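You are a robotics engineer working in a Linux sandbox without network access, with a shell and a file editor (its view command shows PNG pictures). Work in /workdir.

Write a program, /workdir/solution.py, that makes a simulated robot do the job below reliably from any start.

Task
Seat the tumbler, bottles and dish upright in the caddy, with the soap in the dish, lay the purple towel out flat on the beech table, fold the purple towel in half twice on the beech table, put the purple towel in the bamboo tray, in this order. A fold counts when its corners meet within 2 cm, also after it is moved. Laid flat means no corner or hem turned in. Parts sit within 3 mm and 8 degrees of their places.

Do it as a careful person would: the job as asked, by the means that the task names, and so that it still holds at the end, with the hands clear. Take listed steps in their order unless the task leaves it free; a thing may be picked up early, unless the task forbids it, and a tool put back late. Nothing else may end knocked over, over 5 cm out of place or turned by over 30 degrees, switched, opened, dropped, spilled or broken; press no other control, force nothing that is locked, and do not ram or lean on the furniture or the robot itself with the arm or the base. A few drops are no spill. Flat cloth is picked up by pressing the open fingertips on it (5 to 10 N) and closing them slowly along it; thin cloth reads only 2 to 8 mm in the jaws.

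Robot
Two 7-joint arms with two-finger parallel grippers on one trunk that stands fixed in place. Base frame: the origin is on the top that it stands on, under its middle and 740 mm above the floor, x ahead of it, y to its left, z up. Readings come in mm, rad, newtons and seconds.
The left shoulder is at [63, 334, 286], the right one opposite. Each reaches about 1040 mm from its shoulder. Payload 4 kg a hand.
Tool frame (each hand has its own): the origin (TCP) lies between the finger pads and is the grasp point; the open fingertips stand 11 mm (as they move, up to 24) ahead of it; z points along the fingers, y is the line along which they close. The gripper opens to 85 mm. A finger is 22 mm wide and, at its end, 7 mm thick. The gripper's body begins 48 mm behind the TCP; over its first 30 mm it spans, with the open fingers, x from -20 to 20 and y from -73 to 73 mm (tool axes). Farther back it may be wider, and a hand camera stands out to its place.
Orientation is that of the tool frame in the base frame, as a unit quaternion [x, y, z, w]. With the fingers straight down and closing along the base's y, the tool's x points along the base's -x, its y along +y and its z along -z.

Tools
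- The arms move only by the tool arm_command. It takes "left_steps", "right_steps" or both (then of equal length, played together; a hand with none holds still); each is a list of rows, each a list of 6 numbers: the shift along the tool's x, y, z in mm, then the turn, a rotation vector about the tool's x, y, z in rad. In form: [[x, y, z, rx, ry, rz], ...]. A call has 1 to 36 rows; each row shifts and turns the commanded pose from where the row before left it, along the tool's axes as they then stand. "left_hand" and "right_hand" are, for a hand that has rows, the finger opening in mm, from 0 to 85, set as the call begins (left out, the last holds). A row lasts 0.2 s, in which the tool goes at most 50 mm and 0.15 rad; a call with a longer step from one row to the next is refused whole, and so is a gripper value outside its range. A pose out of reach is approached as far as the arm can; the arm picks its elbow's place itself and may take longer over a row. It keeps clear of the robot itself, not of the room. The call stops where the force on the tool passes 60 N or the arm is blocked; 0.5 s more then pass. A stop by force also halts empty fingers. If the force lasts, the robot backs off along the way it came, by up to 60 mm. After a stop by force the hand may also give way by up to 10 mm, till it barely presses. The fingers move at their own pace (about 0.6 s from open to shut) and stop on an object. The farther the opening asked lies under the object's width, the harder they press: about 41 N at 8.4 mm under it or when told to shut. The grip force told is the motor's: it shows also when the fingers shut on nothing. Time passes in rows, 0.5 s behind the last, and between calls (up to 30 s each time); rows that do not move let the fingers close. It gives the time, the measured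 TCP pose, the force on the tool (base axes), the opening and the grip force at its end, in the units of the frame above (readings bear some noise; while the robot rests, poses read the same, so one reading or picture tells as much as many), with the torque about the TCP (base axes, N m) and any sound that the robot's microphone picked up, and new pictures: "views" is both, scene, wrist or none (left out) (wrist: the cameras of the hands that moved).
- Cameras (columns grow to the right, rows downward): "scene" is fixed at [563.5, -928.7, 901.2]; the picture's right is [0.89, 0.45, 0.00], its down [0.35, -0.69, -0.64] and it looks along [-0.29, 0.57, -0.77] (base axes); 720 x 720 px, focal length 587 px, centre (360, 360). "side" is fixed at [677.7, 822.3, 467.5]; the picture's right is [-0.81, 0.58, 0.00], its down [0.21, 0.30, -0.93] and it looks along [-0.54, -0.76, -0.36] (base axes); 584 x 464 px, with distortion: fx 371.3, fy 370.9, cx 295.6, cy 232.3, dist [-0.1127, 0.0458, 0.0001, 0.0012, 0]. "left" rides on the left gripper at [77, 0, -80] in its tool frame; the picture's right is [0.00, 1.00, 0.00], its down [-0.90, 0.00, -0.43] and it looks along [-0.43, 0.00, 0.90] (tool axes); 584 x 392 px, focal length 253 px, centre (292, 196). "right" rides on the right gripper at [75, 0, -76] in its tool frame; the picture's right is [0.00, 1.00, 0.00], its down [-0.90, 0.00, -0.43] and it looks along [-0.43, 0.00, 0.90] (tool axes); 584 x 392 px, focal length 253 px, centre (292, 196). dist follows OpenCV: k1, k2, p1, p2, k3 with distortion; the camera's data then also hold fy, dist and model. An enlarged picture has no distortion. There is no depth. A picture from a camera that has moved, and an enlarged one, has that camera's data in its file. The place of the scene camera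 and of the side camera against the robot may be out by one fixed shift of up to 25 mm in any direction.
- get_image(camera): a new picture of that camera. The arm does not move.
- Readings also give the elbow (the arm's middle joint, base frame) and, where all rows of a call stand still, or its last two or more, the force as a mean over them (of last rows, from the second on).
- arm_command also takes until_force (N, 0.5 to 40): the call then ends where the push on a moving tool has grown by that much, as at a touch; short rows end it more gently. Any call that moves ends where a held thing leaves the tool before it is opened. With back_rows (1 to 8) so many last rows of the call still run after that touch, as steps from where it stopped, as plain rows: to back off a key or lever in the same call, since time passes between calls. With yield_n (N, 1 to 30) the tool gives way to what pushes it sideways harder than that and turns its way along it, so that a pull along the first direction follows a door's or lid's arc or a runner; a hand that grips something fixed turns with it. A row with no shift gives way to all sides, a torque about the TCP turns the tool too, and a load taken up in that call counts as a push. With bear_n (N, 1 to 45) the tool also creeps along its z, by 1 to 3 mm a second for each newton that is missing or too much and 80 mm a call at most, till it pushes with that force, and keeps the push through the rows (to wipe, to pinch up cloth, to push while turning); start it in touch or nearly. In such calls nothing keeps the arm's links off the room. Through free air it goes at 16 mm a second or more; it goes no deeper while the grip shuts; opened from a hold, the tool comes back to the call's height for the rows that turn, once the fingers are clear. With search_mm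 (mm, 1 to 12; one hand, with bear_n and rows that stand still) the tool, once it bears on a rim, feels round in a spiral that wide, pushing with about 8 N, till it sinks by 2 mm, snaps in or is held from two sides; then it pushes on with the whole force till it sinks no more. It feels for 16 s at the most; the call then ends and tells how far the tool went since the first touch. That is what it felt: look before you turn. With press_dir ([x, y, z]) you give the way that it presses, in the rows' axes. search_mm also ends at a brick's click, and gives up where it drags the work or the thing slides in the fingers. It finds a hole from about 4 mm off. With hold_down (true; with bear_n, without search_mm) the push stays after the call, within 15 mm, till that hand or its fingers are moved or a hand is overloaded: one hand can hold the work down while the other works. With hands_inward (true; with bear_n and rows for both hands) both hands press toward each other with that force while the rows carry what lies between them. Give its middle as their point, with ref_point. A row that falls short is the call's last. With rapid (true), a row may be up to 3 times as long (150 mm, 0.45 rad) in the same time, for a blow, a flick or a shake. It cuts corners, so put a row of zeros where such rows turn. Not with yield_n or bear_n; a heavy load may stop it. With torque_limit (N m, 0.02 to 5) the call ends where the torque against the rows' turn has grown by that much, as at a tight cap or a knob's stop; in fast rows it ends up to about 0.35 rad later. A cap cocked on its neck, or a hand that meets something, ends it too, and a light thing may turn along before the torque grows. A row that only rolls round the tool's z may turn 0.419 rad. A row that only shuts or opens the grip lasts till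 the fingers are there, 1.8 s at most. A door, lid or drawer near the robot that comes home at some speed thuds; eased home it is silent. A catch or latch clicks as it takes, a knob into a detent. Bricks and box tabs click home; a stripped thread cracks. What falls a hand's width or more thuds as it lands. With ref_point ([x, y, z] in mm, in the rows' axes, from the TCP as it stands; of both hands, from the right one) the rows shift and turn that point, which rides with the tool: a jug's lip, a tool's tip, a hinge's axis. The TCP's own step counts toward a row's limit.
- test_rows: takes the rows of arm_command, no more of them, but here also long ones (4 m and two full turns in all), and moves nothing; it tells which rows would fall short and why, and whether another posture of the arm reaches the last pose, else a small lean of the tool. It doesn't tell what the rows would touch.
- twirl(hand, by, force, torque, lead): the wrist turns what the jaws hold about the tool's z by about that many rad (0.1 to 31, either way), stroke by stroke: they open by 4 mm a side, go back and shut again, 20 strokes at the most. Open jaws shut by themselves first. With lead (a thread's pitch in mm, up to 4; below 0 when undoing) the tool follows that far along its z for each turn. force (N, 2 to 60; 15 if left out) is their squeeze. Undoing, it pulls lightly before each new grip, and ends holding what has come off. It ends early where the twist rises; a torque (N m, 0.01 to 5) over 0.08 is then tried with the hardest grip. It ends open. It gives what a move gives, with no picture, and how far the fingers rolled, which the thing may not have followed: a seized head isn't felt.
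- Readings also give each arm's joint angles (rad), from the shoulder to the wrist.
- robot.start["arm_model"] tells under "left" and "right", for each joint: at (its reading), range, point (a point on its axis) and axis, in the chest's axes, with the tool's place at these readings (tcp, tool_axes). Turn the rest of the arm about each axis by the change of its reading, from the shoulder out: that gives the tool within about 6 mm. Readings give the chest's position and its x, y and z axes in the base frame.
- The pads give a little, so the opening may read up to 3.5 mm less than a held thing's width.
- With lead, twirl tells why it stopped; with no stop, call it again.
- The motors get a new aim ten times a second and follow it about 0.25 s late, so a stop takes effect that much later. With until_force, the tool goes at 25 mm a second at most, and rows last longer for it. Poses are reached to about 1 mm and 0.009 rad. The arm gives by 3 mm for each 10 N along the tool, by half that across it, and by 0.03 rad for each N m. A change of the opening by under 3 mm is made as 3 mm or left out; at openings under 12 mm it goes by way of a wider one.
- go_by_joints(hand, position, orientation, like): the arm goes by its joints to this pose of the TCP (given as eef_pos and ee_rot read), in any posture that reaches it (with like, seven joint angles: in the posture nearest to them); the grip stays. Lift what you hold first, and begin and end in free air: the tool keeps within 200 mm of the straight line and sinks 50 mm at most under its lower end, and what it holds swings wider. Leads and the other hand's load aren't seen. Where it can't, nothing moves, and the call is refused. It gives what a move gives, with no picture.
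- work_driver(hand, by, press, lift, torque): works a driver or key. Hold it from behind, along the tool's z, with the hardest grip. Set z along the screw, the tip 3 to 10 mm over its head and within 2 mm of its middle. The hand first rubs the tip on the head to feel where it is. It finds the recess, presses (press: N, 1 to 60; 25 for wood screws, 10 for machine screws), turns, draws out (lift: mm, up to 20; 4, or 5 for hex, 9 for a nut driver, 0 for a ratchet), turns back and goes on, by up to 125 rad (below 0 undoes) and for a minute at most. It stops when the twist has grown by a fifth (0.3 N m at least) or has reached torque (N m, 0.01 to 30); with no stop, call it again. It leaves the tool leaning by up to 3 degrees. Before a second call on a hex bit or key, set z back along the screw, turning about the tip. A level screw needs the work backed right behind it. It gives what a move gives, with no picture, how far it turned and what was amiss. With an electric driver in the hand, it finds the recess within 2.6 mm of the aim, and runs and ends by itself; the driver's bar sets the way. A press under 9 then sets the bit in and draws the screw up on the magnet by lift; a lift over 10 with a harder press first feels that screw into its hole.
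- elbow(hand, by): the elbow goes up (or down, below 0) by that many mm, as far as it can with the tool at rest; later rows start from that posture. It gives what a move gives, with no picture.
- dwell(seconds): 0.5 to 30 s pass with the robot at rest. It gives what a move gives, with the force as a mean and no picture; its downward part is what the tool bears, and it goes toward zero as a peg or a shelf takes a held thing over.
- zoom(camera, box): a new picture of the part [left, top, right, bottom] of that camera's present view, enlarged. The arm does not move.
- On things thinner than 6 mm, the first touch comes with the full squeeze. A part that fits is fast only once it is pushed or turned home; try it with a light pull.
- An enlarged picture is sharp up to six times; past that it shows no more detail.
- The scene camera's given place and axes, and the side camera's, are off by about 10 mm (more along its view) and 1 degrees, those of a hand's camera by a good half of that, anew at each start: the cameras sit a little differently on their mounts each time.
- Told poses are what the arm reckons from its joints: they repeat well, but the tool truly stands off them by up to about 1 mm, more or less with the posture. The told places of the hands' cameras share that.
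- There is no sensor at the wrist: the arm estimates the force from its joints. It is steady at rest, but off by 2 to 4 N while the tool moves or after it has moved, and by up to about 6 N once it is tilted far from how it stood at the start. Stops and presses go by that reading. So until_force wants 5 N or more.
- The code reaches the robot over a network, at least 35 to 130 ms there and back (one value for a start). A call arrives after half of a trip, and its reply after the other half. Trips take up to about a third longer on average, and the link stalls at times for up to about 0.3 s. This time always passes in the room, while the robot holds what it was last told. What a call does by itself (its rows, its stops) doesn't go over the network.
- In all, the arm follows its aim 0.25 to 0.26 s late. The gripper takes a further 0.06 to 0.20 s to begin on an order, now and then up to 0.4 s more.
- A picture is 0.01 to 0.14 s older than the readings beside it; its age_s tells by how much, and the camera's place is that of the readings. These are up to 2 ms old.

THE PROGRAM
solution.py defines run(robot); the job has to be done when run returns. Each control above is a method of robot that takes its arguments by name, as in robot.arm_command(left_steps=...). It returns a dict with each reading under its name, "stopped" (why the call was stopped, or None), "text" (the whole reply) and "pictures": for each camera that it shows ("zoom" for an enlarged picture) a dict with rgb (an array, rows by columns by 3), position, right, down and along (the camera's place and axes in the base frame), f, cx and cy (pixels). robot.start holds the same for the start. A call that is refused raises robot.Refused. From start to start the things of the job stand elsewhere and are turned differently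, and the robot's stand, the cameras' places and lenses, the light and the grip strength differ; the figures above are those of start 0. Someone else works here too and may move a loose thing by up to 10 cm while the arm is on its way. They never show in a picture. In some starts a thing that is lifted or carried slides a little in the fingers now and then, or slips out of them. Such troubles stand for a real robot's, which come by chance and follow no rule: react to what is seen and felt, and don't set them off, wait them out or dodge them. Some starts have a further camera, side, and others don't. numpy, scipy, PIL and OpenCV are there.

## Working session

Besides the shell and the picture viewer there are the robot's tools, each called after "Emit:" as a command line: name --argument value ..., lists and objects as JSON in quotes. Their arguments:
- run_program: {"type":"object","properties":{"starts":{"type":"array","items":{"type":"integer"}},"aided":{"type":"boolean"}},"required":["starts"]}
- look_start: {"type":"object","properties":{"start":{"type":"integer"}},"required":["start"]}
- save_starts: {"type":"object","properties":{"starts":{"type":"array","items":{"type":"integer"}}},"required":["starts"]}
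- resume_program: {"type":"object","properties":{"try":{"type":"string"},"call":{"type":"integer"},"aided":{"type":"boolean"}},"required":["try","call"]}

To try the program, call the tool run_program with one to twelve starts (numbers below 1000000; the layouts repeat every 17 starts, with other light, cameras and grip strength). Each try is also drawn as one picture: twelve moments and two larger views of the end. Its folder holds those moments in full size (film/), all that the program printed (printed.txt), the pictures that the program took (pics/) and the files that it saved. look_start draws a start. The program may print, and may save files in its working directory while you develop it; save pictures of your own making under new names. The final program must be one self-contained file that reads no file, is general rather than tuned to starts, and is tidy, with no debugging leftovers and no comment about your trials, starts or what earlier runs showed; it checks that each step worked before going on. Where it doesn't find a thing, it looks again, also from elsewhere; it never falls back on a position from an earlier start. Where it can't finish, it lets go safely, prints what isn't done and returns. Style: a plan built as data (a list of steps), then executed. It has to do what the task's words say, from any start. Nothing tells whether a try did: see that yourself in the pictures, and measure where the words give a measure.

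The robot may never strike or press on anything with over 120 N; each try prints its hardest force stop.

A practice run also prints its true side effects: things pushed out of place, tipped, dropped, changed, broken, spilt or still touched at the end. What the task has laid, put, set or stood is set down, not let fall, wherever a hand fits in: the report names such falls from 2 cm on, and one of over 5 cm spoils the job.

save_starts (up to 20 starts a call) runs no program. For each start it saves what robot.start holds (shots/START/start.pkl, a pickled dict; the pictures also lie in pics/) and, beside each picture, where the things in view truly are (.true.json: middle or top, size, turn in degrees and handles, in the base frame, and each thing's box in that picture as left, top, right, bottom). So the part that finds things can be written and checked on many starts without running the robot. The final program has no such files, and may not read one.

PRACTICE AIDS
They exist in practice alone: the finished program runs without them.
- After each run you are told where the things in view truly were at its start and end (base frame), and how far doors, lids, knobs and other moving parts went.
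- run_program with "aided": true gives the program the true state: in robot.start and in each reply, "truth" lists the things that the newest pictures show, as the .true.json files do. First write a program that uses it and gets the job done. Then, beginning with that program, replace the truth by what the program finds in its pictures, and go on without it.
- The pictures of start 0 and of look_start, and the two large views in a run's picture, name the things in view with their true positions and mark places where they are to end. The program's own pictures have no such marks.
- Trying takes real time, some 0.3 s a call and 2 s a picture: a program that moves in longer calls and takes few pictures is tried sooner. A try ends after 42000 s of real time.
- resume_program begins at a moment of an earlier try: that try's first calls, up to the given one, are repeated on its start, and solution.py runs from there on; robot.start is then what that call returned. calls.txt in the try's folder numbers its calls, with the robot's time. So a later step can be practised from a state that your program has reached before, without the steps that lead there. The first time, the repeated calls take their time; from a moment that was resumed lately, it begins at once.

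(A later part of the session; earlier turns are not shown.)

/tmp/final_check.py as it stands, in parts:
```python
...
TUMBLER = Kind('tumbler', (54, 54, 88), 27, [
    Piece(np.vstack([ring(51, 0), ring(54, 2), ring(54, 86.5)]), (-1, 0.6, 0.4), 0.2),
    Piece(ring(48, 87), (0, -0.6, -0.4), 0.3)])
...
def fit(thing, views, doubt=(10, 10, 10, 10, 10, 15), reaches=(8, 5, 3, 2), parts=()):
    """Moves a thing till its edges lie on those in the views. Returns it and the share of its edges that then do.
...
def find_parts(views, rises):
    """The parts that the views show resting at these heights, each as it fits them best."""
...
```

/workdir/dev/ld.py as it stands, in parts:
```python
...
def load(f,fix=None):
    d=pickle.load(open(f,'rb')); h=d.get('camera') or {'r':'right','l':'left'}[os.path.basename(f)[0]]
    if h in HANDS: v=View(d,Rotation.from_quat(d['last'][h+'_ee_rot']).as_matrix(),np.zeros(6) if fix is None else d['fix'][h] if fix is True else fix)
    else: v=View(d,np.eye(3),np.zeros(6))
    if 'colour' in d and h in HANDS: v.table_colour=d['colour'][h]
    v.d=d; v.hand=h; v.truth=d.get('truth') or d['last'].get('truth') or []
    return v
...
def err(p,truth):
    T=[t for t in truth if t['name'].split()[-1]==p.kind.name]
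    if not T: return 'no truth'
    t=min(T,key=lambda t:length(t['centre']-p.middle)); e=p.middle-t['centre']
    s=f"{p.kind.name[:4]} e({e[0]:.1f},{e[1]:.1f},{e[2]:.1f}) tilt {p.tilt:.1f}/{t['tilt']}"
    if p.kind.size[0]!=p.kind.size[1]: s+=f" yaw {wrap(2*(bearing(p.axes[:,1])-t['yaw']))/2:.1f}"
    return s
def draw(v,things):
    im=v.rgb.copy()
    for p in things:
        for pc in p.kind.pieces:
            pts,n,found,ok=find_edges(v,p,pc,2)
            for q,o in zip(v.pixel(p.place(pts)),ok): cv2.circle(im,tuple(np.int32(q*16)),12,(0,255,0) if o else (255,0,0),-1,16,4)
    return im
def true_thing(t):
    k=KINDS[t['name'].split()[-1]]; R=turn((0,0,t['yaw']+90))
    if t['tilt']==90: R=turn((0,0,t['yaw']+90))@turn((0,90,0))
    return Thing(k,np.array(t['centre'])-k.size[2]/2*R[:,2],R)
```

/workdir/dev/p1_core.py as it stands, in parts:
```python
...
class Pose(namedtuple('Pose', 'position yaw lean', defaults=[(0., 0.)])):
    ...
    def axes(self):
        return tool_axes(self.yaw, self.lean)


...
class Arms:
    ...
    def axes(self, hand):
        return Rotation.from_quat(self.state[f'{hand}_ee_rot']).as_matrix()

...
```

```bash
cd /workdir; sed -n 400,790p dev/p3_towel.py
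```

```text
                  step=10, rest=2, openings={hand: opening for hand in hands})
        self.rise(hands)

    def rise(self, hands):
        paths = {hand: [self.arms.shifted(hand, 70 * UP), self.arms.in_the_open(hand, 260)] for hand in hands}
        for _ in range(3):
            with suppress(Slip):    # cloth that clings to an open finger ends the move as it comes off
                return self.arms.move(paths)

    def withdraw(self, hands):
        """Opens and parks some hands one by one; a hand that is hemmed in waits for the other."""
        arms = self.arms
        for hand in 2 * sorted(hands, key=lambda h: -arms.position(h)[2]):
            with suppress(Trouble):
                arms.move({hand: offset(arms.pose(hand), max(0, 200 - arms.position(hand)[2]) * UP)}, openings={hand: WIDE_OPEN})
                arms.move({hand: self.park(hand)})

    def put_down(self):
        """Lowers whatever cloth the hands hold onto the lane, lets go and takes the hands away."""
        arms = self.arms
        self.expect(*self.spot)
        holding = [hand for hand in HANDS if self.holds(hand)]
        if holding and max(arms.position(hand)[2] for hand in holding) > 90:
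            self.withdraw(set(HANDS) - set(holding))
            aside = min(130, length(arms.position(LEFT) - arms.position(RIGHT)) / 2) * (len(holding) - 1)
            self.expect(370, self.middle)
            with suppress(Trouble):
                arms.move({hand: [arms.reachable(hand, (370, self.middle + aside * SIDE[hand], z), 180 + 90 * SIDE[hand] * (aside > 0))
                                  for z in (420, 70)] for hand in holding}, step=35)
        if holding:
            arms.grip({hand: 60 for hand in holding})
        self.withdraw(HANDS)

    # ---- from a heap to a towel folded along its diagonal

    def hang_from(self, outline):
        """One hand pinches the towel and holds it up: a heap at another end at each try, a folded towel
        by its top layer where the corners meet. Returns that hand."""
        arms = self.arms
        way, inset, height, opening = (225, 70, 18, TOP_LAYER_OPENING) if self.folds else (137 * self.hangs, 40, 12, PINCH_OPENING)
        self.hangs, self.lays, self.folds = self.hangs + (not self.folds), 0, 0
        spots = {index: outline.points[index] + inset * outline.inward(index) for index in range(0, len(outline.points), 3)}
        free = [index for index, spot in spots.items() if self.is_free(spot, 40) or self.within_tray(spot, 48)]
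        if not free:
            raise Trouble('no part of the towel lies free')
        index = max(free, key=lambda i: outline.points[i] @ direction(way))
        hand = LEFT if length(spots[index] - SHOULDER[LEFT][:2]) < 690 else RIGHT
        yaw = easier_yaw(hand, spots[index], bearing(outline.inward(index)))
        floor, top = (TRAY_FLOOR, 480) if self.within_tray(spots[index], 0) else (0, 330)
        self.park_both()
        self.pinch({hand: [arms.reachable(hand, (*spots[index], z + floor), yaw, direction(yaw), ahead=FINGERTIP)
                           for z in (180, 60, height)]}, opening)
        self.carry({hand: [arms.at_height(hand, top), level(hand, (HANG_X, HANG_Y, HANG_HEIGHT), 180)]}, rest=4)
        return hand

    def take_tip(self, hand):
        """Takes the lowest tip of the towel that hangs from the other hand, and returns the distance between the grips."""
        arms, holder, side = self.arms, OTHER[hand], SIDE[hand]

        def sight(shift):
            arms.move({hand: level(hand, (HANG_X + shift, HANG_Y + 190 * side, TIP_HEIGHT + 55), 0)},
                      openings={hand: WIDE_OPEN}, rest=1)
            view = arms.view(hand)
            return view.origin, tip_ray(view, 270)

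        for swing in (0, 0, 35, 35, -35, -35):
            if swing:
                self.carry({holder: level(holder, arms.position(holder), 180, swing=swing)}, rest=8)
            origin, ray = sight(0)
            rise = TIP_HEIGHT - origin[2] - ray[2] * (HANG_Y - origin[1]) / ray[1]
            lift = np.clip(arms.position(holder)[2] + (max(rise, -130) if rise < 25 else rise + 30), 470, HANG_HEIGHT + 40)
            self.carry({holder: level(holder, (HANG_X, HANG_Y, lift), 180, swing=swing)}, rest=2)
            if rise < -130 and lift > 470:
                continue
            tip, miss = meeting_point(*map(np.array, zip(sight(-80), sight(80))))
            if miss > 12 or length(tip - (HANG_X, HANG_Y, TIP_HEIGHT)) > 150 or tip[2] < 200:
                continue
            arms.move({hand: [level(hand, tip + (0, back * side, 0), 0) for back in (110, 50, -5)]}, step=30)
            arms.grip({hand: 0})
            if self.holds(hand):
                return length(arms.position(hand) - arms.position(holder))
        raise Trouble('the hanging tip was not caught')

    def hand_over(self, hand, distance):
        """Both hands hold the towel: this one takes it up, and the other lets go."""
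        arms, other, aside = self.arms, OTHER[hand], max(60., 0.25 * distance)
        self.carry({hand: [level(hand, (HANG_X, HANG_Y + aside * SIDE[hand], 520), 90),
                           level(hand, (HANG_X, HANG_Y, HANG_HEIGHT), 180)],
                    other: [level(other, (HANG_X, HANG_Y + aside * SIDE[other], 520), 90),
                            level(other, (HANG_X, HANG_Y + 1.6 * aside * SIDE[other], HANG_HEIGHT - 0.65 * distance), 0, 70)]})
        arms.grip({other: WIDE_OPEN})
        arms.move({other: arms.pose(other)._replace(position=arms.position(other) - 50 * arms.axes(other)[:, 2])}, rest=3)

    def lay_diagonal(self, distance):
        """The hands hold opposite corners: the towel is drawn out and laid down doubled, which bares a short edge."""
        arms, angle = self.arms, 72
        line, ahead = direction(angle), direction(angle - 90)
        yaws = {LEFT: angle + 180, RIGHT: angle + 40}
        end = np.array([400, max(self.low + 80, -260)])
        self.carry({hand: arms.reachable(hand, (400, -20 + 0.36 * distance * SIDE[hand], 480), yaws[hand],
                                         lean=np.array([0., -35. * SIDE[hand]])) for hand in HANDS})

        def places(*stations):
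            return {RIGHT: [arms.reachable(RIGHT, (*(end - back * ahead), z), yaws[RIGHT]) for back, z in stations],
                    LEFT: [arms.reachable(LEFT, (*(end - back * ahead + (distance - 8) * line), max(z, 70)), yaws[LEFT])
                           for back, z in stations]}
        self.carry(places((200, 420), (280, 350)), rest=3)
        self.carry(places((280, 290), (240, 235), (110, 110), (0, 42)))
        self.release([LEFT])

    def lay_by_ear(self):
        """The right hand holds a corner of the doubled towel: the left takes the next one, and they lay the towel out."""
        arms, held = self.arms, self.arms.position(RIGHT)[:2]
        arms.move({LEFT: arms.reachable(LEFT, (*(held + (-90, 270)), 260), 270)}, openings={LEFT: WIDE_OPEN})
        outline = Outline(arms.view(LEFT))
        ears = [corner for corner in outline.corners(70, 110)
                if 140 < length(corner.point - held) < TOWEL_SHORT + 10 and self.is_free(corner.point, 40)]
        if not ears:
            raise Trouble('no corner lies next to the held one')
        ear = min(ears, key=lambda corner: corner.point[0])
        along, inward = sorted(ear.sides, key=lambda side: side @ (ear.point - held))
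        point, hang = ear.point + 16 * along + HEM_INSET * inward, TOWEL_LONG - 50
        plan = self.plan_hold([point, point + 250 * along], 82, from_the_front(hang, FLAT_REAR + 45, self.flat_y), holding=RIGHT)
        for leg, hand in product(plan[1:], HANDS):      # the pinch lies farther down the towel than the other grip
            leg[hand] = [offset(pose, -20 * SIDE[hand] * min(pose.position[2] / hang, 1) * UP) for pose in leg[hand]]
        notch = outline.straight_run(ear.index, 1 if inward is ear.sides[0] else -1, 5.)
        NOTE('seams', outline.seam(notch, unit(held - notch)) * 1000, outline.seam(notch, inward) * 1000)
        if plan and outline.seam(notch, unit(held - notch)) > 3 * outline.seam(notch, inward):
            # The corner is the lower layer's, so the long edge would hang folded in; turning the hands swings it open.
            for hand, spin in ((LEFT, 33), (RIGHT, -60)):
                above, place = plan[1][hand][1], (TABLE_FRONT - 40, self.flat_y) + 121 * SIDE[hand] * direction(115)
                plan[1][hand][2:2] = 6 * [arms.reachable(hand, (*place, above.position[2]), above.yaw + spin)]
        self.drape(plan, (-10, 0), holding=RIGHT)

    def open_up(self, outline):
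        """A hanging towel ends in a corner, and one that hangs from a corner ends in the opposite one."""
        hand = OTHER[self.hang_from(outline)]
        distance = self.take_tip(hand)
        for _ in range(5):
            self.hand_over(hand, distance)
            hand = OTHER[hand]
            distance = self.take_tip(hand)
            if distance > 495 and hand == LEFT:
                self.lay_diagonal(distance)
                return self.lay_by_ear()
        raise Trouble('no two opposite corners were caught')

    # ---- two hands side by side

    def abreast(self, stations, span, flips, tip=(0., 0.), pinching=False):
        """Paths for the fingertips of both hands; a station is the place midway and the bearing from right to left."""
        paths = {hand: [] for hand in HANDS}
        for point, height, angle in stations:
            line = direction(angle)
            for spread in range(0, 31, 5):
                poses = {hand: self.arms.reachable(hand, (*(point + SIDE[hand] * span / 2 * line), height),
                                                   angle + flips[hand], line if pinching else None,
                                                   tip - SIDE[hand] * spread * line, FINGERTIP) for hand in HANDS}
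                if arms_gap(poses) > 15:
                    break
            else:
                raise Trouble('the hands would touch')
            for hand, pose in poses.items():
                paths[hand].append(pose._replace(position=pose.position + 11 * np.sin(np.radians(length(pose.lean))) * UP))
        return paths

    def plan_abreast(self, span, *legs, holding=None):
        """Paths for legs of stations, each with its lean, with the hands turned as suits them best; empty if none do."""
        plans = []
        for flips in ({LEFT: a, RIGHT: b + 20 * (holding == RIGHT)} for a, b in product((0, 180), repeat=2)):
            try:
                paths = [self.abreast(stations, span - 3 * (n > 0), flips, tip, n == 0) for n, (stations, tip) in enumerate(legs)]
            except Trouble:
                continue
            if holding and abs(wrap(paths[0][holding][0].yaw - self.arms.pose(holding).yaw)) > 90:
                continue
            poses = {hand: [pose for path in paths for pose in path[hand]] for hand in HANDS}
            twist = np.abs(np.unwrap([[last_joint(hand, p) for p in poses[hand]] for hand in HANDS], period=360)).max()
            if twist < 160:
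                plans.append((twist / 10 + sum(length(path[hand][-1].lean) for path in paths for hand in HANDS), paths))
        return min(plans, key=lambda plan: plan[0], default=(0, []))[1]

    def plan_hold(self, points, final, legs, thickness=CLOTH, holding=None, lift=100, tip=UPRIGHT):
        """Plans to pinch the towel across the line through two points and to carry it along legs of places;
        `final` is then the bearing from the right hand to the left."""
        first = final + wrap(2 * (bearing(points[1] - points[0]) - final)) / 2
        middle = np.mean(points, axis=0)
        legs = [([(np.array(place[:2]), place[2], final) for place in places], UPRIGHT) for places in legs]
        legs[0][0][:0] = [(middle, lift, first)] if lift else []
        down = [(middle, z, first) for z in (200, 50, thickness - 1)]
        return self.plan_abreast(length(points[1] - points[0]), (down, tip), *legs, holding=holding)

    def take(self, plan, holding=None, **pinching):
        """Carries out the first two legs of a plan: the pinch and the lift."""
        if not plan:
            raise Trouble('the hands cannot take this hold')
        if not holding:
            self.park_both()
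        self.pinch({hand: path for hand, path in plan[0].items() if hand != holding}, **pinching)
        self.carry(plan[1], rest=3)

    def drape(self, plan, follow, **taking):
        self.take(plan, **taking)
        self.carry(plan[2], step=30)
        self.release(HANDS, PINCH_OPENING + 10, follow)

    # ---- laying flat

    def hem_points(self, outline, edge):
        """The places nearest to an edge's ends where both fingers land on cloth that lies on the table."""
        along, inward, points = unit(edge.end - edge.start), -edge.outward, []
        for end, way in ((edge.start, along), (edge.end, -along)):
            for distance in range(16, 130, 4):
                rim = outline.points[np.argmin(length(outline.points - end - distance * way)
                                               + 3 * np.abs((outline.points - end) @ way - distance))]
                point = rim + HEM_INSET * inward
                fingers = [point + k * PINCH_OPENING / 2 * inward for k in (-1, 1)]
                if outline.depth(fingers[1]) > 12 and all(self.is_free(f, 0) for f in fingers):
                    points.append(point)
                    break
        return points if len(points) == 2 and length(points[1] - points[0]) > 165 else None

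    def plan_lay(self, points, edge):
        """Plans to hang the towel from a short edge and lay it out along x, with that hem hanging over the table's front."""
        along = unit(edge.end - edge.start)
        y = self.flat_y + np.sign(along[1]) * ((np.mean(points, axis=0) - (edge.start + edge.end) / 2) @ along)
        hang = TOWEL_LONG - HEM_INSET - PINCH_OPENING / 2
        return self.plan_hold(points, 90, with_a_sweep(hang, (115, max(y, -80)), (TABLE_FRONT + 20, y)))

    def unfold(self):
        """Pinches only the top layer of the halved towel, at its hem, and lays the towel out again."""
        edge = Edge(*(self.look_at_corner(index, 2 * CLOTH)[0] for index in (3, 0)), True)
        along, inward = unit(edge.end - edge.start), -edge.outward
        points = np.array([edge.start + 22 * along, edge.end - 22 * along]) + 40 * inward
        self.folds, self.lays = 0, 1
        self.expect(330, self.flat_y)
        self.drape(self.plan_lay(points, edge), (30, 0), opening=TOP_LAYER_OPENING)

    def draw_back(self, edge):
        """Presses two fingertips on the towel near its rear edge and slides it into its place."""
        arms, along = self.arms, unit(edge.start - edge.end)
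        down, back = {}, {}
        for hand in HANDS:
            start = (edge.start + edge.end) / 2 - 35 * across(along) + 100 * SIDE[hand] * along
            end = np.array([FLAT_REAR + 35, self.flat_y + 100 * SIDE[hand]])
            last = arms.reachable(hand, (*end, CLOTH + 4), 180, lean=np.array([-15., 0.]), ahead=FINGERTIP)
            down[hand] = [last._replace(position=last.position + (*(start - end), rise)) for rise in (150, 40, 2)]
            back[hand] = np.r_[end - start, 0]
        self.park_both()
        arms.move(down, openings={hand: 0 for hand in HANDS})
        arms.grip({hand: 0 for hand in HANDS}, rows=2, bear_n=8)
        arms.move({hand: arms.pose(hand)._replace(position=arms.position(hand) + back[hand]) for hand in HANDS},
                  step=10, bear_n=8)
        self.rise(HANDS)

    def spread(self):
        """Brings the towel a stage nearer to lying flat, by the means that suits how it lies."""
        outline = self.outline()
        edges = [edge for edge in outline.edges() if edge.size < TOWEL_SHORT + 25 and outline.area > 90000]
        NOTE('edges', *[(e.start.round().tolist(), e.end.round().tolist(), e.whole) for e in edges])
        self.slack += 0.2
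        if self.folds == 1 and outline.is_oblong(HALVED, 35):
            return self.unfold()
        self.expect(330, self.flat_y)
        self.folds *= outline.area < 55000
        for edge in edges:
            if (edge.whole and edge.outward[0] < -0.9 and max(edge.start[0], edge.end[0]) > FLAT_REAR + 12
                    and outline.points[:, 0].max() > TABLE_FRONT + 5):
                return self.draw_back(edge)
        for edge in sorted(edges, key=lambda e: -2 * e.whole - e.size / 1000 - 1.2 * e.outward[0]):
            points = self.lays < 2 and self.hem_points(outline, edge)
            plan = points and self.plan_lay(points, edge)
            if plan:
                self.lays += 1
                return self.drape(plan, (30, 0))
        return self.open_up(outline)

    def is_flat(self):
        outline = self.outline()
        return (outline.is_oblong((TOWEL_LONG, TOWEL_SHORT - 3), 7 + self.slack)
                and outline.points[:, 0].max() < TABLE_FRONT + 12)

    # ---- folding

    def fold_over(self, fold, pull=(0., 0.)):
        """Pinches an edge, draws the towel along by `pull`, and lays the edge where the opposite one is then seen."""
        arms, height = self.arms, fold.layers * CLOTH
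        outline = self.outline(height)
        near, far = outline.quadrangle()[[fold.near, fold.far], :]
        way, line = unit(np.mean(far - near, axis=0)), unit(far[1] - far[0])
        points, goals, drawn = near + np.dot(fold.grips, (way, line)), far + np.dot(fold.aims, (-way, line)), pull - DRAWN * way
        start, end = points.mean(axis=0) + pull, goals.mean(axis=0) + drawn
        crease, radius = (start + end) / 2, length(end - start) / 2
        arc = [(*(crease - share * radius * np.cos(angle) * way), share * radius * np.sin(angle) + rise)
               for angle, share, rise in zip(np.radians([30, 60, 90, 120, 150, 180]), fold.fullness,
                                             np.linspace(2 * height, 11 * fold.layers + 12, 6))]
        plan = self.plan_hold(points, bearing(line), (arc[:3], arc[3:]), height, lift=0, tip=2.5 * fold.layers * way)
        self.expect(*(crease + radius * way * 0.65))
        self.take(plan, opening=fold.opening, force=PINCH_FORCE + fold.layers - 1)
        rim = outline.points[(outline.points - far[1]) @ way > -45]
        moved = track(rim[::3], drawn, [Outline(arms.view(hand), height) for hand in HANDS])
        shifts = {hand: np.r_[goal - fingertip(plan[2][hand][-1])[:2], 0] for hand, goal in zip((RIGHT, LEFT), moved(goals))}
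        NOTE('far', *moved(far), 'shifts', *shifts.values())
        self.carry({hand: [offset(pose, shifts[hand]) for pose in plan[2][hand]] for hand in HANDS}, step=20)
        self.folds, self.lays = fold.layers, 0
        self.brush_open(way, {LEFT: 11 * fold.layers + 1, RIGHT: 15 * fold.layers - 3})

    def brush_open(self, way, tops):
        """Lets go of the hem that the pinch has turned up, and turns it down like a page with the shut fingers."""
        arms = self.arms
        arms.grip({hand: PINCH_OPENING for hand in HANDS}, rows=2)
        poses = arms.poses()

        def stroke(*stations):
            return {hand: [arms.reachable(hand, (*(fingertip(pose)[:2] + ahead * way), tops[hand] + rise), pose.yaw,
                                          lean=pose.lean, ahead=FINGERTIP)
                           for ahead, rise in stations] for hand, pose in poses.items()}
        arms.move(stroke((0, 47), (-33, 47)), step=25)
        LOOK(arms)
        arms.grip({hand: 0 for hand in HANDS})
        arms.move(stroke((-33, 1), (-5, 1), (25, 8), (50, 11), (85, 7)), step=10)
        LOOK(arms)
        self.rise(HANDS)

    def fold_lengthwise(self):
        """Folds the front half back, after drawing the towel so far forward that the fold comes to lie near the table's edge."""
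        rear = self.outline().quadrangle()[[0, 3]].mean(axis=0)
        self.fold_over(FIRST_FOLD, (TABLE_FRONT - HALVED[0] - DRAWN - 30, self.fold_y) - rear)

    def look_at_corner(self, index, height):
        """Looks straight down on a corner of the folded towel, numbered as in its quadrangle."""
        if index not in self.corners:
            arms, corners = self.arms, self.outline(height).quadrangle()
            corner, sides = corners[index], unit(corners[[(index + 1) % 4, index - 1]] - corners[index])
            hand, lean = self.onlooker(corners.mean(axis=0)), np.array([0., 12.])
            place = np.r_[corner, 330] - tool_axes(270, lean) @ arms.lenses[hand].origin
            arms.move({hand: arms.reachable(hand, place, 270, lean=lean), OTHER[hand]: self.park(OTHER[hand])},
                      openings={hand: WIDE_OPEN}, rest=1)
            view = arms.view(hand, lifted(corner + (30 + 50 * CUBE[:, :2]) @ sides, height))
            self.corners[index] = layer_corners(view, corner, sides, height)
            NOTE('corner', index, corner, self.corners[index][0])
        return self.corners[index]

    def corners_meet(self, index, height):
        corners = self.look_at_corner(index, height)
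        return length(corners[:, None] - corners).max() < CORNERS_APART

    def is_halved(self):
        outline = self.outline(2 * CLOTH)
        return (outline.is_oblong(HALVED, 16 + self.slack) and outline.points[:, 1].max() < self.high - 28
                and all(self.corners_meet(index, 2 * CLOTH) for index in (0, 3)))

    def fold_across(self):
        self.fold_over(SECOND_FOLD)

    def is_quartered(self):
        return self.outline(3 * CLOTH).is_oblong(QUARTERED, 15 + self.slack) and self.corners_meet(0, 4 * CLOTH)

    # ---- into the tray

    def put_in(self):
        """Pinches the folded towel along its last fold, and draws it down into the tray with its hems trailing."""
        arms, (middle, along, sizes) = self.arms, self.outline(4 * CLOTH).rectangle()
        self.park_both()
        self.find_tray()
        centre, axis, aside = self.tray.position[:2], self.tray.axes[:2, 0], self.tray.axes[:2, 1]
        points = middle + (sizes[1] / 2 - 55 - STACK_SLIDE) * across(along) + np.outer((-85, 85), along)
        legs = [[(*(centre + y * aside), z) for y, z in leg] for leg in ([(-62, 105)], [(-56, 78), (-36, 56), (-8, 36), (7, 23)])]
        plans = (self.plan_hold(points, bearing(sign * axis), legs, 4 * CLOTH + 2) for sign in (1, -1))
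        plan = next(filter(None, plans), [])
        self.expect(*middle)
        self.take(plan, opening=STACK_OPENING, force=PINCH_FORCE + 3, slide=np.r_[-STACK_SLIDE * across(along), 0])
        self.expect(*centre)
        self.carry(plan[2], step=10)
        for opening, shift, drop in ((0, 0, 0), (40, 11, 2), (60, 10, 4), (STACK_OPENING, 9, 7)):   # draws out what was pinched up
            with suppress(Slip):
                arms.move({hand: offset(arms.pose(hand), (*(shift * aside), -drop)) for hand in HANDS}, step=6, rest=2,
                          openings={hand: opening for hand in HANDS}, bear_n=PINCH_FORCE + 4)
        self.rise(HANDS)

    def is_in_tray(self):
        outline = self.outline(TRAY_FLOOR + 3 * CLOTH)
        NOTE('in tray', *outline.rectangle(), outline.area)
        return (self.within_tray(outline.points, -4) and np.abs(outline.rectangle()[2] - QUARTERED).max() < 40
                and self.corners_meet(0, TRAY_FLOOR + 4 * CLOTH))
```

```bash
cd /workdir; cat dev/dbg.py dev/x25.py dev/ld.py dev/res.py
```

```text
# ======== development overlay
import sys, time, pickle, traceback
np.set_printoptions(precision=1, suppress=True, linewidth=200)
LOG = open('log.txt', 'w'); T0 = time.time(); COUNT = [0]
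def log(*a): print(*a, file=LOG, flush=True)
def truth(arms, name): return [t for t in arms.state.get('truth') or [] if name in t['name']]
def own(arms):
    t = [t for t in truth(arms, 'towel') if 'own_corners' in t]
    return (np.array(t[0]['own_corners']).astype(int).tolist(), t[0]['lies_open']) if t else ''
def callers():
    f = sys._getframe(2); out = []
    while f and f.f_code.co_name != 'run':
        if f.f_code.co_name not in ('move', 'call', 'grip', 'view', 'carry', '<dictcomp>', '<listcomp>', '<lambda>'): out.append(f.f_code.co_name)
        f = f.f_back
    return out[::-1]
_call = Arms.call
def call(self, name, **k):
    r = _call(self, name, **k); COUNT[0] += 1; who = callers(); self.tag = f"{COUNT[0]:03d}_" + '_'.join(who[-2:])
    if name in ('get_image', 'zoom'):
        p = list(r['pictures'].values())[0]
        pickle.dump(dict(p, camera=k['camera'], fix={h: l.fix for h, l in self.lenses.items()}, colour=self.table_colour, truth=r.get('truth'), last={k: v for k, v in self.state.items() if k not in ('pictures', 'arm_model')}), open(self.tag + '.pkl', 'wb'))
        cv2.imwrite(self.tag + '.png', p['rgb'][:, :, ::-1]); log(self.tag, 'PIC', k['camera'])
    else:
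        hs = [h for h in HANDS if h + '_steps' in k or k.get('hand') == h]
        log(self.tag, f"t{r['time']:.0f}", *[f"{h[0].upper()}{self.position(h).round().astype(int).tolist()}w{self.opening(h):.1f}F{length(self.force(h)):.0f}" for h in hs],
            str(own(self)).replace(' ', '') if SHOW_TOWEL[0] else '', ('STOP ' + r['stopped'][:90]) if r.get('stopped') else '', r.get('sound') or '')
    return r
Arms.call = call
SHOW_TOWEL = [True]
def box(c, s, yaw): return np.array(c[:2]) + np.array([[i * s[0] / 2, j * s[1] / 2] for i in (-1, 1) for j in (-1, 1)]) @ turn([0, 0, yaw])[:2, :2].T
def true_lane(arms):
    c, r = truth(arms, 'caddy')[0], truth(arms, 'tray')[0]
    return box(c['centre'], c['size'], c['yaw'])[:, 1].max(), box(r['top'], (200, 300), r['yaw'])[:, 1].min(), r

ARMS = []
KINDS = {'caddy': CADDY, 'tumbler': TUMBLER, 'bottle': BOTTLE, 'dish': DISH, 'soap': SOAP}
def show(a):
    if isinstance(a, Thing):
        T = [t for t in ARMS[0].state.get('truth') or [] if t['name'].split()[-1] == a.kind.name and 'centre' in t] if ARMS else []
        s = f"{a.kind.name[:4]}{a.middle.round().astype(int).tolist()}t{a.tilt:.1f}".replace(' ', '')
        if T:
            t = min(T, key=lambda t: length(t['centre'] - a.middle)); e = a.middle - t['centre']
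            s += f"/{t['tilt']} e({e[0]:.1f},{e[1]:.1f},{e[2]:.1f})"
            if a.kind.size[0] != a.kind.size[1]: s += f"y{wrap(2 * (bearing(a.axes[:, 1]) - t['yaw'])) / 2:.1f}"
        return s
    if isinstance(a, Transfer): return f"{a.part.kind.name} c{a.cost:.0f} to {a.seat.middle.round()} t{a.seat.tilt:.0f} lean {length(a.pick.lean):.0f}/{length(a.place.lean):.0f} yaw {a.pick.yaw:.0f}/{a.place.yaw:.0f} h{a.height}"
    return str(a.round(1)) if isinstance(a, np.ndarray) else f'{a:.2f}' if isinstance(a, float) else str(a)
def NOTE(*a):
    log('   #', *[show(x) for x in a])
    if a[0] == 'TROUBLE':
        if not isinstance(a[1], Trouble): log(traceback.format_exc())
        scene(ARMS[0])
def scene(arms): arms.call('get_image', camera='scene')
def side(arms):
    try: arms.call('get_image', camera='side')
    except Trouble: pass
def LOOK(arms): side(arms)
_carry = TowelWork.carry
def carry(self, paths, **k):
    _carry(self, paths, **k)
    if 'put_in' in callers(): side(self.arms)
TowelWork.carry = carry
_tt = TowelWork.take_tip
def take_tip(self, hand):
    d = _tt(self, hand); log('TIP', hand, round(d)); return d
TowelWork.take_tip = take_tip
def named(name):
    f = getattr(TowelWork, name)
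    def g(self, *a, **k):
        if callers()[-1] == 'spread': print(name, end=' ')
        return f(self, *a, **k)
    setattr(TowelWork, name, g)
for n in ('open_up', 'drape', 'draw_back', 'unfold'): named(n)
def gaps(arms):
    if not own(arms): return [0, 0, 0]
    c = np.array(own(arms)[0], float); d = lambda i, j: int(round(length(c[i, :2] - c[j, :2])))
    return [d(0, 1), d(2, 3), max(d(0, 2), d(0, 3), d(1, 2), d(1, 3))]
def setup(robot):
    arms = Arms(robot); ARMS[:] = [arms]; w = TowelWork(arms); cd = truth(arms, 'caddy')[0]
    return arms, w, Thing(CADDY, np.r_[cd['centre'][:2], 6.], turn((0, 0, cd['yaw'] + 90)))
class Enough(BaseException): pass
ORDER = {}
LIMIT, LAST = [720], ['']
def checked(name, tag):
    f = getattr(TowelWork, name)
    def g(self):
        ok = f(self); t = gaps(self.arms)
        if tag == 'RECT': log(tag, ok, self.outline().rectangle(), int(self.outline().area), own(self.arms)); return ok
        seen = [round(length(c[:, None] - c).max(), 1) for c in self.corners.values()]
        log(tag, ok, own(self.arms), t, seen)
        if LAST[0] == tag: print(tag, ok, t[:2] if tag == 'FOLD1' else max(t), *seen, end='; ')
        return ok
    setattr(TowelWork, name, g)
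for n, tag in (('is_flat', 'RECT'), ('is_halved', 'FOLD1'), ('is_quartered', 'FOLD2'), ('is_in_tray', 'TRAY')): checked(n, tag)
_open = TowelWork.open_up
def open_up(self, outline):
    if self.arms.state['time'] > LIMIT[0]: raise Enough
    return _open(self, outline)
TowelWork.open_up = open_up
_plan = make_plan
def make_plan(arms):
    ARMS[:] = [arms]
    def wrapped(step):
        def act():
            if arms.state['time'] > LIMIT[0] + 250: raise Enough
            SHOW_TOWEL[0] = 'towel' in step.name; log('STEP', step.name, round(arms.state['time']))
            LAST[0] = {'half': 'FOLD1', 'again': 'FOLD2', 'tray': 'TRAY'}.get(step.name.split()[-1])
            if step.name == 'find the tray': print('caddy done at', round(arms.state['time']))
            step.act()
        return step._replace(act=act)
    return [wrapped(s) for s in _plan(arms)]
_run = run
def run(robot):
    try: _run(robot); print('t', round(ARMS[0].state['time']))
    except Enough: print('out of time')
    except Exception as t: log('FAIL', traceback.format_exc()); print('failed', str(t)[:80])
# loads the library parts and saved pictures for offline work
import pickle,glob,sys,os,numpy as np,cv2
exec(''.join(open('/workdir/dev/'+f).read() for f in ('p1_core.py','p2a_see.py','p2_caddy.py','p3_towel.py','p4_plan.py') if os.path.exists('/workdir/dev/'+f)))
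np.set_printoptions(precision=1,suppress=True,linewidth=200)
def load(f,fix=None):
    d=pickle.load(open(f,'rb')); h=d.get('camera') or {'r':'right','l':'left'}[os.path.basename(f)[0]]
    if h in HANDS: v=View(d,Rotation.from_quat(d['last'][h+'_ee_rot']).as_matrix(),np.zeros(6) if fix is None else d['fix'][h] if fix is True else fix)
    else: v=View(d,np.eye(3),np.zeros(6))
    if 'colour' in d and h in HANDS: v.table_colour=d['colour'][h]
    v.d=d; v.hand=h; v.truth=d.get('truth') or d['last'].get('truth') or []
    return v
def towel(v): return next((np.array(t['own_corners']) for t in v.truth if 'own_corners' in t),None)

KINDS={'caddy':CADDY,'tumbler':TUMBLER,'bottle':BOTTLE,'dish':DISH,'soap':SOAP}
def err(p,truth):
    T=[t for t in truth if t['name'].split()[-1]==p.kind.name]
    if not T: return 'no truth'
    t=min(T,key=lambda t:length(t['centre']-p.middle)); e=p.middle-t['centre']
    s=f"{p.kind.name[:4]} e({e[0]:.1f},{e[1]:.1f},{e[2]:.1f}) tilt {p.tilt:.1f}/{t['tilt']}"
    if p.kind.size[0]!=p.kind.size[1]: s+=f" yaw {wrap(2*(bearing(p.axes[:,1])-t['yaw']))/2:.1f}"
    return s
def draw(v,things):
    im=v.rgb.copy()
    for p in things:
        for pc in p.kind.pieces:
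            pts,n,found,ok=find_edges(v,p,pc,2)
            for q,o in zip(v.pixel(p.place(pts)),ok): cv2.circle(im,tuple(np.int32(q*16)),12,(0,255,0) if o else (255,0,0),-1,16,4)
    return im
def true_thing(t):
    k=KINDS[t['name'].split()[-1]]; R=turn((0,0,t['yaw']+90))
    if t['tilt']==90: R=turn((0,0,t['yaw']+90))@turn((0,90,0))
    return Thing(k,np.array(t['centre'])-k.size[2]/2*R[:,2],R)
def resumed(robot, fix, colour, tray_yaw=None):
    st = dict(robot.start); pics = {}
    st.update(robot.arm_command(left_steps=[[0.] * 6], right_steps=[[0.] * 6]))
    for h in HANDS: r = robot.get_image(camera=h); pics[h] = r['pictures'][h]; st.update(r)
    st['pictures'] = pics
    class R:
        start = st
        def __getattr__(self, n): return getattr(robot, n)
    arms, w, caddy = setup(R())
    for h in HANDS: arms.lenses[h].refit(np.array(fix[h])); arms.table_colour[h] = np.array(colour[h])
    w.low = caddy.place(CUBE * caddy.kind.size / 2)[:, 1].max()
    arms.obstacles = np.vstack([TRUNK_SHAPE] + [balls(*caddy.place([(-110, 0, z), (110, 0, z)]), 42) for z in (14, 64)])
    t = truth(arms, 'towel tray')[0]
    w.tray = Thing(TRAY, np.r_[t['top'][:2], 0.], turn((0, 0, wrap(2 * (t['yaw'] + 90)) / 2)))
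    w.high = w.tray.points[:, 1].min() - 3; w.middle = (w.low + w.high) / 2
    w.flat_y = float(np.clip(-60., w.low + 180, w.high - 165)); w.fold_y = float(np.clip(-50., w.low + 230, w.high - 192)); w.spot = (330, w.flat_y)
    return arms, w
```

```bash
cd /workdir/runs; sed -n 1,200p 027_start40/log.txt | cut -c1-220 | sed -n 28,90p; ls 027_start40 | head -50
```

```text
025_look_at_view_from PIC right
026_view_from_go t50 R[375, -267, 165]w85.1F3   
027_look_at_view_from PIC right
028_view_from_go t52 R[326, -512, 250]w85.1F1   
029_look_at_view_from PIC right
030_close_view_go t55 R[471, -357, 150]w85.1F2   
031_measure_up_close_view PIC right
032_close_view_go t61 R[461, -415, 150]w85.1F1   
033_measure_up_close_view PIC right
STEP seat part 1 of 6 in the caddy 61
034_view_from_go t67 R[296, -522, 215]w85.1F1   
035_look_at_view_from PIC right
036_view_from_go t69 R[73, -634, 214]w85.1F1   
037_look_at_view_from PIC right
   # part tumb[185,-578,48]t11.2/11 e(0.8,1.0,-0.3) 0.78
   # plan tumbler c10 to [ 306. -390.   61.] t0 lean 11/0 yaw 68/166 h120
038_pick_go t72 R[169, -578, 129]w70.3F2   
039_pick_hand_view PIC right
   # above tumb[185,-578,47]t11.2/11 e(1.1,1.1,-0.9) 0.72
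040_seat_next_pick t75 R[179, -578, 74]w70.0F1   
041_seat_next_pick t77 R[179, -578, 74]w54.0F1   
   # grip 54.00 17.30
042_seat_next_insert t78 R[158, -573, 194]w48.4F2  STOP stopped in row 6 (right hand): the held thing left the tool; the commanded pose is now the 
   # TROUBLE stopped in row 6 (right hand): the held thing left the tool; the commanded pose is now the measured one
043_NOTE_scene PIC scene
044_recover_let_go t80 R[158, -573, 194]w70.3F2   
045_recover_let_go t81 R[159, -572, 254]w70.3F1   
046_execute_recover t82 R[159, -572, 254]w70.3F1   
047_survey_go t83 R[250, -586, 340]w85.1F2   
048_recover_survey PIC right
049_survey_go t85 R[450, -584, 341]w85.1F2   
050_recover_survey PIC right
051_survey_go t87 R[450, -395, 341]w85.1F2   
052_recover_survey PIC right
053_survey_go t89 R[250, -394, 340]w85.1F2   
054_recover_survey PIC right
055_view_from_go t98 R[384, -294, 239]w85.1F2   
056_side_views_view_from PIC right
057_view_from_go t99 R[458, -423, 240]w85.1F1   
058_side_views_view_from PIC right
   # caddy cadd[411,-388,20]t0.4/0 e(0.2,0.9,-1.9)y0.1 0.96
   # seat tumb[306,-390,61]t0.4/90 e(206.2,208.2,33.6) 0.00
   # seat bott[437,-403,57]t0.4/0 e(-107.7,170.7,16.1) 0.00
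   # seat bott[401,-372,57]t0.4/0 e(152.7,136.0,10.1) 0.00
   # seat bott[365,-405,57]t0.4/0 e(117.3,103.3,10.4) 0.00
   # seat dish[505,-386,25]t0.4/0 e(69.4,194.7,9.8)y-83.9 0.00
   # seat soap[505,-386,35]t0.4/9 e(-28.5,124.8,16.8)y6.1 0.00
   # survey cadd[411,-388,20]t0.4/0 e(0.2,0.9,-1.9)y0.1 True tumb[92,-596,15]t103.8/90 e(-8.1,2.2,-12.0) bott[331,-637,15]t91.1/90 e(0.4,0.9,-0.3) bott[545,-573,40]t1.0/0 e(-0.1,0.6,-0.9) bott[247,-507,48]t0.4/0 e(-0.6,0
STEP seat part 1 of 6 in the caddy 99
059_view_from_go t102 R[215, -580, 215]w85.1F1   
060_look_at_view_from PIC right
061_view_from_go t104 R[-32, -612, 216]w85.1F2   
062_look_at_view_from PIC right
   # part tumb[93,-595,17]t94.1/90 e(-6.9,2.6,-10.1) 0.34
   # TROUBLE the tumbler is not where it was
063_NOTE_scene PIC scene
064_execute_recover t105 R[-32, -612, 216]w85.1F2   
065_survey_go t108 R[250, -583, 340]w85.1F1   
066_recover_survey PIC right
067_survey_go t110 R[450, -585, 340]w85.1F3   
068_recover_survey PIC right
069_survey_go t112 R[449, -396, 341]w85.1F1   
070_recover_survey PIC right
002_act_calibrate.pkl
002_act_calibrate.png
003_act_calibrate.pkl
003_act_calibrate.png
005_act_calibrate.pkl
005_act_calibrate.png
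006_act_calibrate.pkl
006_act_calibrate.png
008_act_calibrate.pkl
008_act_calibrate.png
009_act_calibrate.pkl
009_act_calibrate.png
011_act_calibrate.pkl
011_act_calibrate.png
012_act_calibrate.pkl
012_act_calibrate.png
015_measure_up_survey.pkl
015_measure_up_survey.png
017_measure_up_survey.pkl
017_measure_up_survey.png
019_measure_up_survey.pkl
019_measure_up_survey.png
021_measure_up_survey.pkl
021_measure_up_survey.png
023_look_at_view_from.pkl
023_look_at_view_from.png
025_look_at_view_from.pkl
025_look_at_view_from.png
027_look_at_view_from.pkl
027_look_at_view_from.png
029_look_at_view_from.pkl
029_look_at_view_from.png
031_measure_up_close_view.pkl
031_measure_up_close_view.png
033_measure_up_close_view.pkl
033_measure_up_close_view.png
035_look_at_view_from.pkl
035_look_at_view_from.png
037_look_at_view_from.pkl
037_look_at_view_from.png
039_pick_hand_view.pkl
039_pick_hand_view.png
043_NOTE_scene.pkl
043_NOTE_scene.png
048_recover_survey.pkl
048_recover_survey.png
050_recover_survey.pkl
050_recover_survey.png
052_recover_survey.pkl
052_recover_survey.png
```

```bash
cd /workdir/runs/027_start40; python3 ../../dev/crop.py /tmp/a.png 3 584 048_recover_survey.png 050_recover_survey.png 054_recover_survey.png 060_look_at_view_from.png 062_look_at_view_from.png 043_NOTE_scene.png; cat ../../dev/crop.py; python3 - <<'E'
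import pickle
d=pickle.load(open('060_look_at_view_from.pkl','rb'))
for t in d['truth']: print(t)
E
```

```text
import sys, cv2, numpy as np
# crop.py out cols size files... : crops round the purple part, contrast stretched
out, cols, S = sys.argv[1], int(sys.argv[2]), int(sys.argv[3])
ims=[]
for f in sys.argv[4:]:
    im=cv2.imread(f); l=np.log(cv2.GaussianBlur(im,(0,0),0.8).astype(np.float32)+8)
    m=((l[...,0]+l[...,2]-2*l[...,1]>0.35)&(l[...,0]>l[...,2])).astype(np.uint8)
    m=cv2.morphologyEx(m,cv2.MORPH_OPEN,np.ones((5,5),np.uint8))
    ys,xs=np.nonzero(m)
    if len(ys)<10: ys,xs=np.array([0,im.shape[0]-1]),np.array([0,im.shape[1]-1])
    cx,cy=(xs.min()+xs.max())/2,(ys.min()+ys.max())/2; r=max(np.ptp(xs),np.ptp(ys))/2*1.12+8
    k=S/(2*r); M=np.array([[k,0,S/2-k*cx],[0,k,S/2-k*cy]])
    c=cv2.warpAffine(im,M,(S,S),flags=cv2.INTER_CUBIC)
    g=np.percentile(im[m>0].max(1),99.5) if m.any() else 255
    c=np.clip(c*(235./g),0,255).astype(np.uint8)
    cv2.putText(c,'/'.join(f.split('/')[-2:])[:-4],(3,14),0,0.5,(0,255,255),1); ims.append(c)
rows=(len(ims)+cols-1)//cols
W=np.zeros((rows*S,cols*S,3),np.uint8)
for k,i in enumerate(ims): W[k//cols*S:k//cols*S+S,k%cols*S:k%cols*S+S]=i
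cv2.imwrite(out,W)
{'name': 'bamboo caddy', 'centre': [411.0, -389.0, 22.0], 'size': [74.0, 290.0, 32.0], 'yaw': 91.0, 'tilt': 0, 'foot_top_z': [6.0, 38.0]}
{'name': 'teal tumbler', 'centre': [100.0, -598.0, 27.0], 'size': [54.0, 54.0, 88.0], 'yaw': -84.0, 'tilt': 90, 'foot_top_z': [-6.0, 60.0]}
{'name': 'travel bottle', 'centre': [248.0, -508.0, 47.0], 'size': [30.0, 30.0, 82.0], 'yaw': -4.0, 'tilt': 0, 'foot_top_z': [6.0, 88.0]}
{'name': 'travel bottle', 'centre': [331.0, -638.0, 15.0], 'size': [30.0, 30.0, 82.0], 'yaw': 4.0, 'tilt': 90, 'foot_top_z': [0.0, 30.0]}
{'name': 'travel bottle', 'centre': [545.0, -574.0, 41.0], 'size': [30.0, 30.0, 82.0], 'yaw': 168.0, 'tilt': 0, 'foot_top_z': [0.0, 82.0]}
{'name': 'china soap dish', 'centre': [436.0, -581.0, 15.0], 'size': [54.0, 76.0, 18.0], 'yaw': 175.0, 'tilt': 0, 'foot_top_z': [6.0, 24.0]}
{'name': 'pink guest soap', 'centre': [534.0, -511.0, 18.0], 'size': [38.0, 58.0, 28.0], 'yaw': -95.0, 'tilt': 9, 'foot_top_z': [-1.0, 37.0]}
{'name': 'purple towel', 'centre': [302.0, -131.0, 22.0], 'corners': [[449.0, -93.0, 3.0], [286.0, -36.0, 45.0], [189.0, -192.0, 7.0], [365.0, -214.0, 18.0]], 'top_z': 70.0, 'own_corners': [[408.0, -120.0, 3.0], [247.0, -200.0, 3.0], [180.0, -143.0, 14.0], [431.0, -62.0, 5.0]], 'lies_open': 0.25}
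{'name': 'beech table', 'top': [180.0, -105.0, 0.0], 'size': [1190.0, 780.0], 'yaw': 90.0}
{'name': 'towel tray', 'top': [388.0, 266.0, 6.0], 'size': [188.0, 288.0], 'yaw': 96.0}
{'name': 'grey parts board', 'centre': [361.0, -482.0, 3.0], 'size': [210.0, 320.0, 6.0], 'yaw': 89.0, 'tilt': 0, 'foot_top_z': [0.0, 6.0]}
{'name': 'bamboo tray', 'centre': [388.0, 266.0, 18.0], 'size': [200.0, 300.0, 35.0], 'yaw': 96.0, 'tilt': 0, 'foot_top_z': [0.0, 35.0]}
```

View /tmp/a.png

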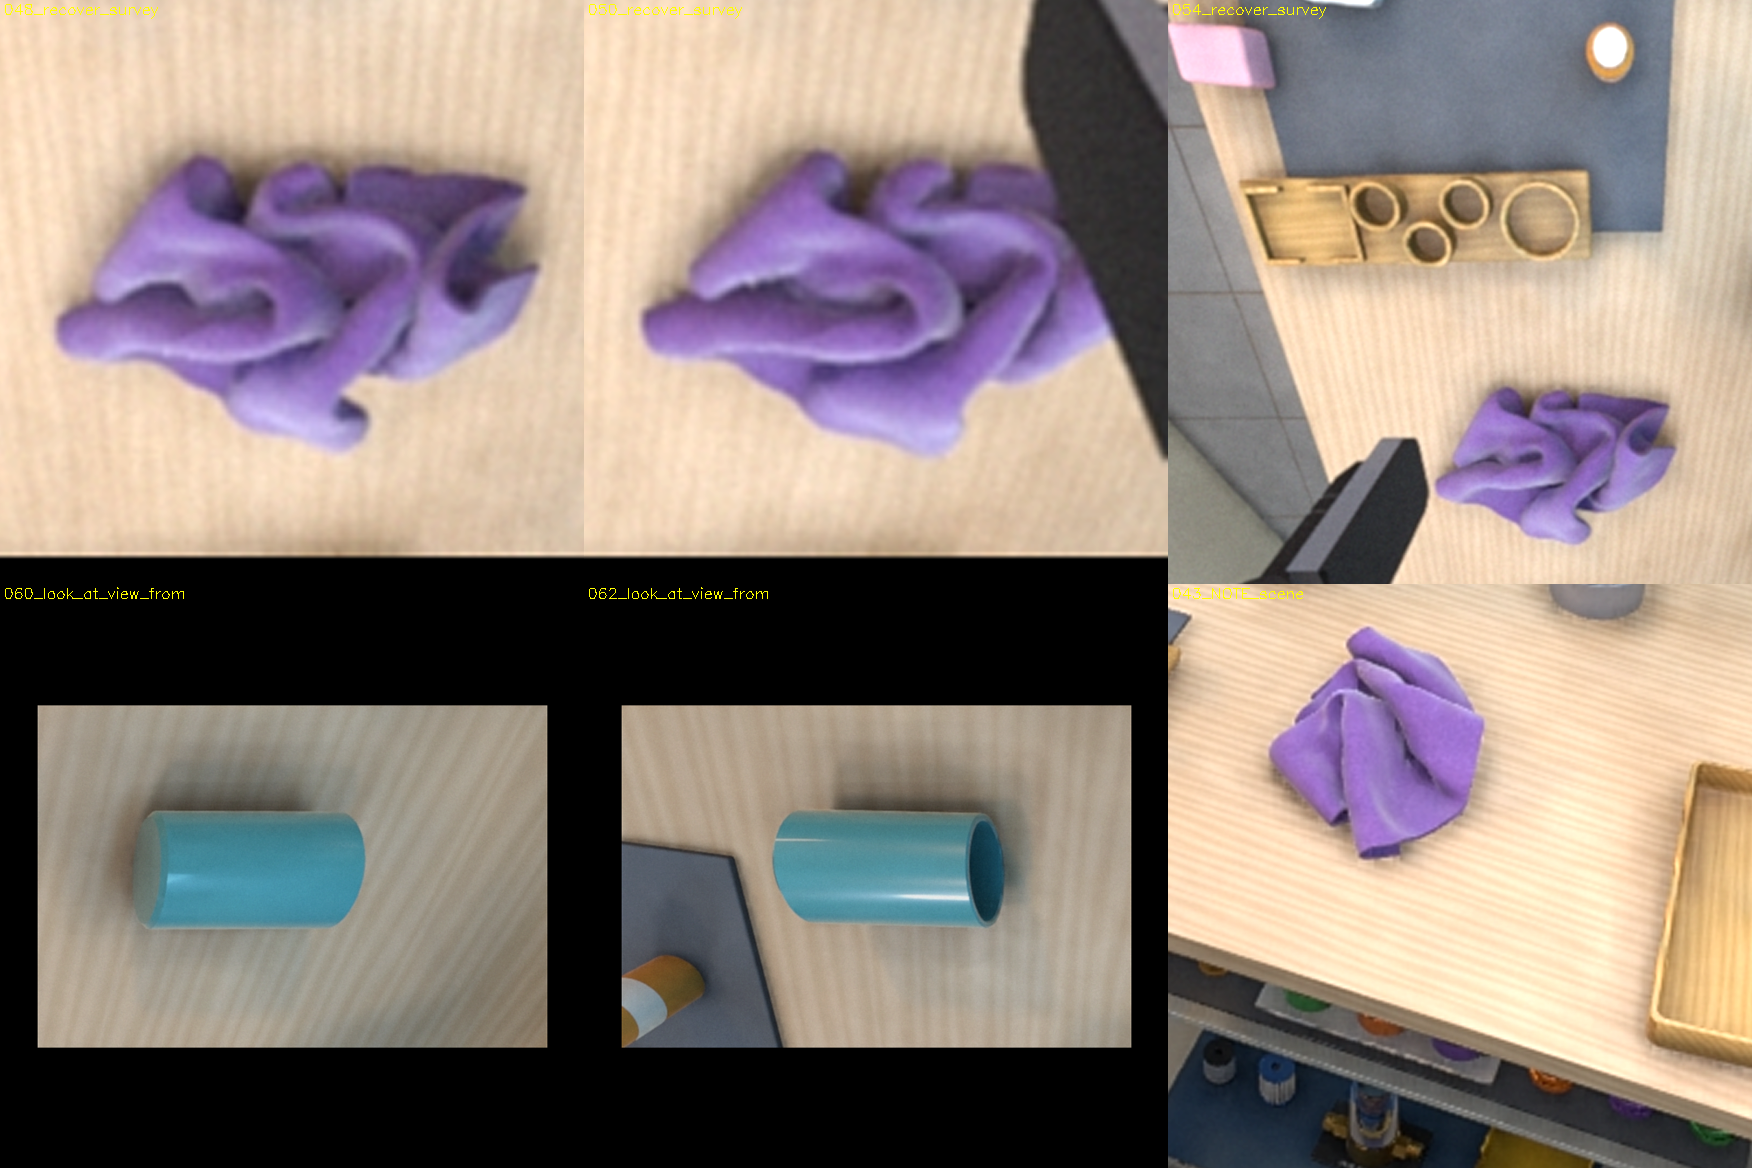

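```bash
cd /workdir/runs/027_start40; cat > /tmp/d1.py <<'E'
exec(open('/workdir/dev/ld.py').read())
S=[load(f,True) for f in ('048_recover_survey.pkl','050_recover_survey.pkl','052_recover_survey.pkl','054_recover_survey.pkl')]
def DEBUG(p,s):
    if p.kind is TUMBLER: print(err(p,S[0].truth),p.axes[:,2].round(2),round(s,2))
P=find_parts(S,(0,18,34))
V=[load(f,True) for f in ('060_look_at_view_from.pkl','062_look_at_view_from.pkl')]
t=[t for t in V[0].truth if 'tumbler' in t['name']][0]
ims=[]
for flip in (0,180):
    T=true_thing(dict(t,yaw=t['yaw']+flip))
    f,s=fit(T,V); print(flip,err(f,V[0].truth),f.axes[:,2].round(2),s)
    ims.append(np.hstack([draw(v,[f]) for v in V]))
cv2.imwrite('/tmp/a.png',np.vstack(ims)[:,:,::-1])
E
python3 /tmp/d1.py
```

```text
tumb e(-8.1,2.2,-12.0) tilt 103.8/90 [ 1.   0.1 -0.2] 0.65
tumb e(-7.6,2.0,-11.0) tilt 103.4/90 [ 1.   0.1 -0.2] 0.64
tumb e(3.8,-0.5,4.9) tilt 89.5/90 [1.  0.1 0. ] 0.55
tumb e(-7.0,1.5,-8.4) tilt 78.5/90 [-1.  -0.1  0.2] 0.46
tumb e(0.5,-0.1,1.8) tilt 91.1/90 [-1.  -0.1 -0. ] 0.45
tumb e(19.4,-4.7,23.4) tilt 20.5/90 [ 0.2 -0.2  0.9] 0.25
tumb e(33.4,-5.9,33.4) tilt 16.5/90 [ 0.1 -0.3  1. ] 0.25
tumb e(-2.1,0.2,0.1) tilt 95.9/90 [-1.  -0.1 -0.1] 0.22
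0 tumb e(-0.4,0.2,-0.2) tilt 91.3/90 [ 1.   0.1 -0. ] 0.4140625
180 tumb e(-0.7,0.1,-0.3) tilt 89.8/90 [-1.  -0.1  0. ] 0.625
```

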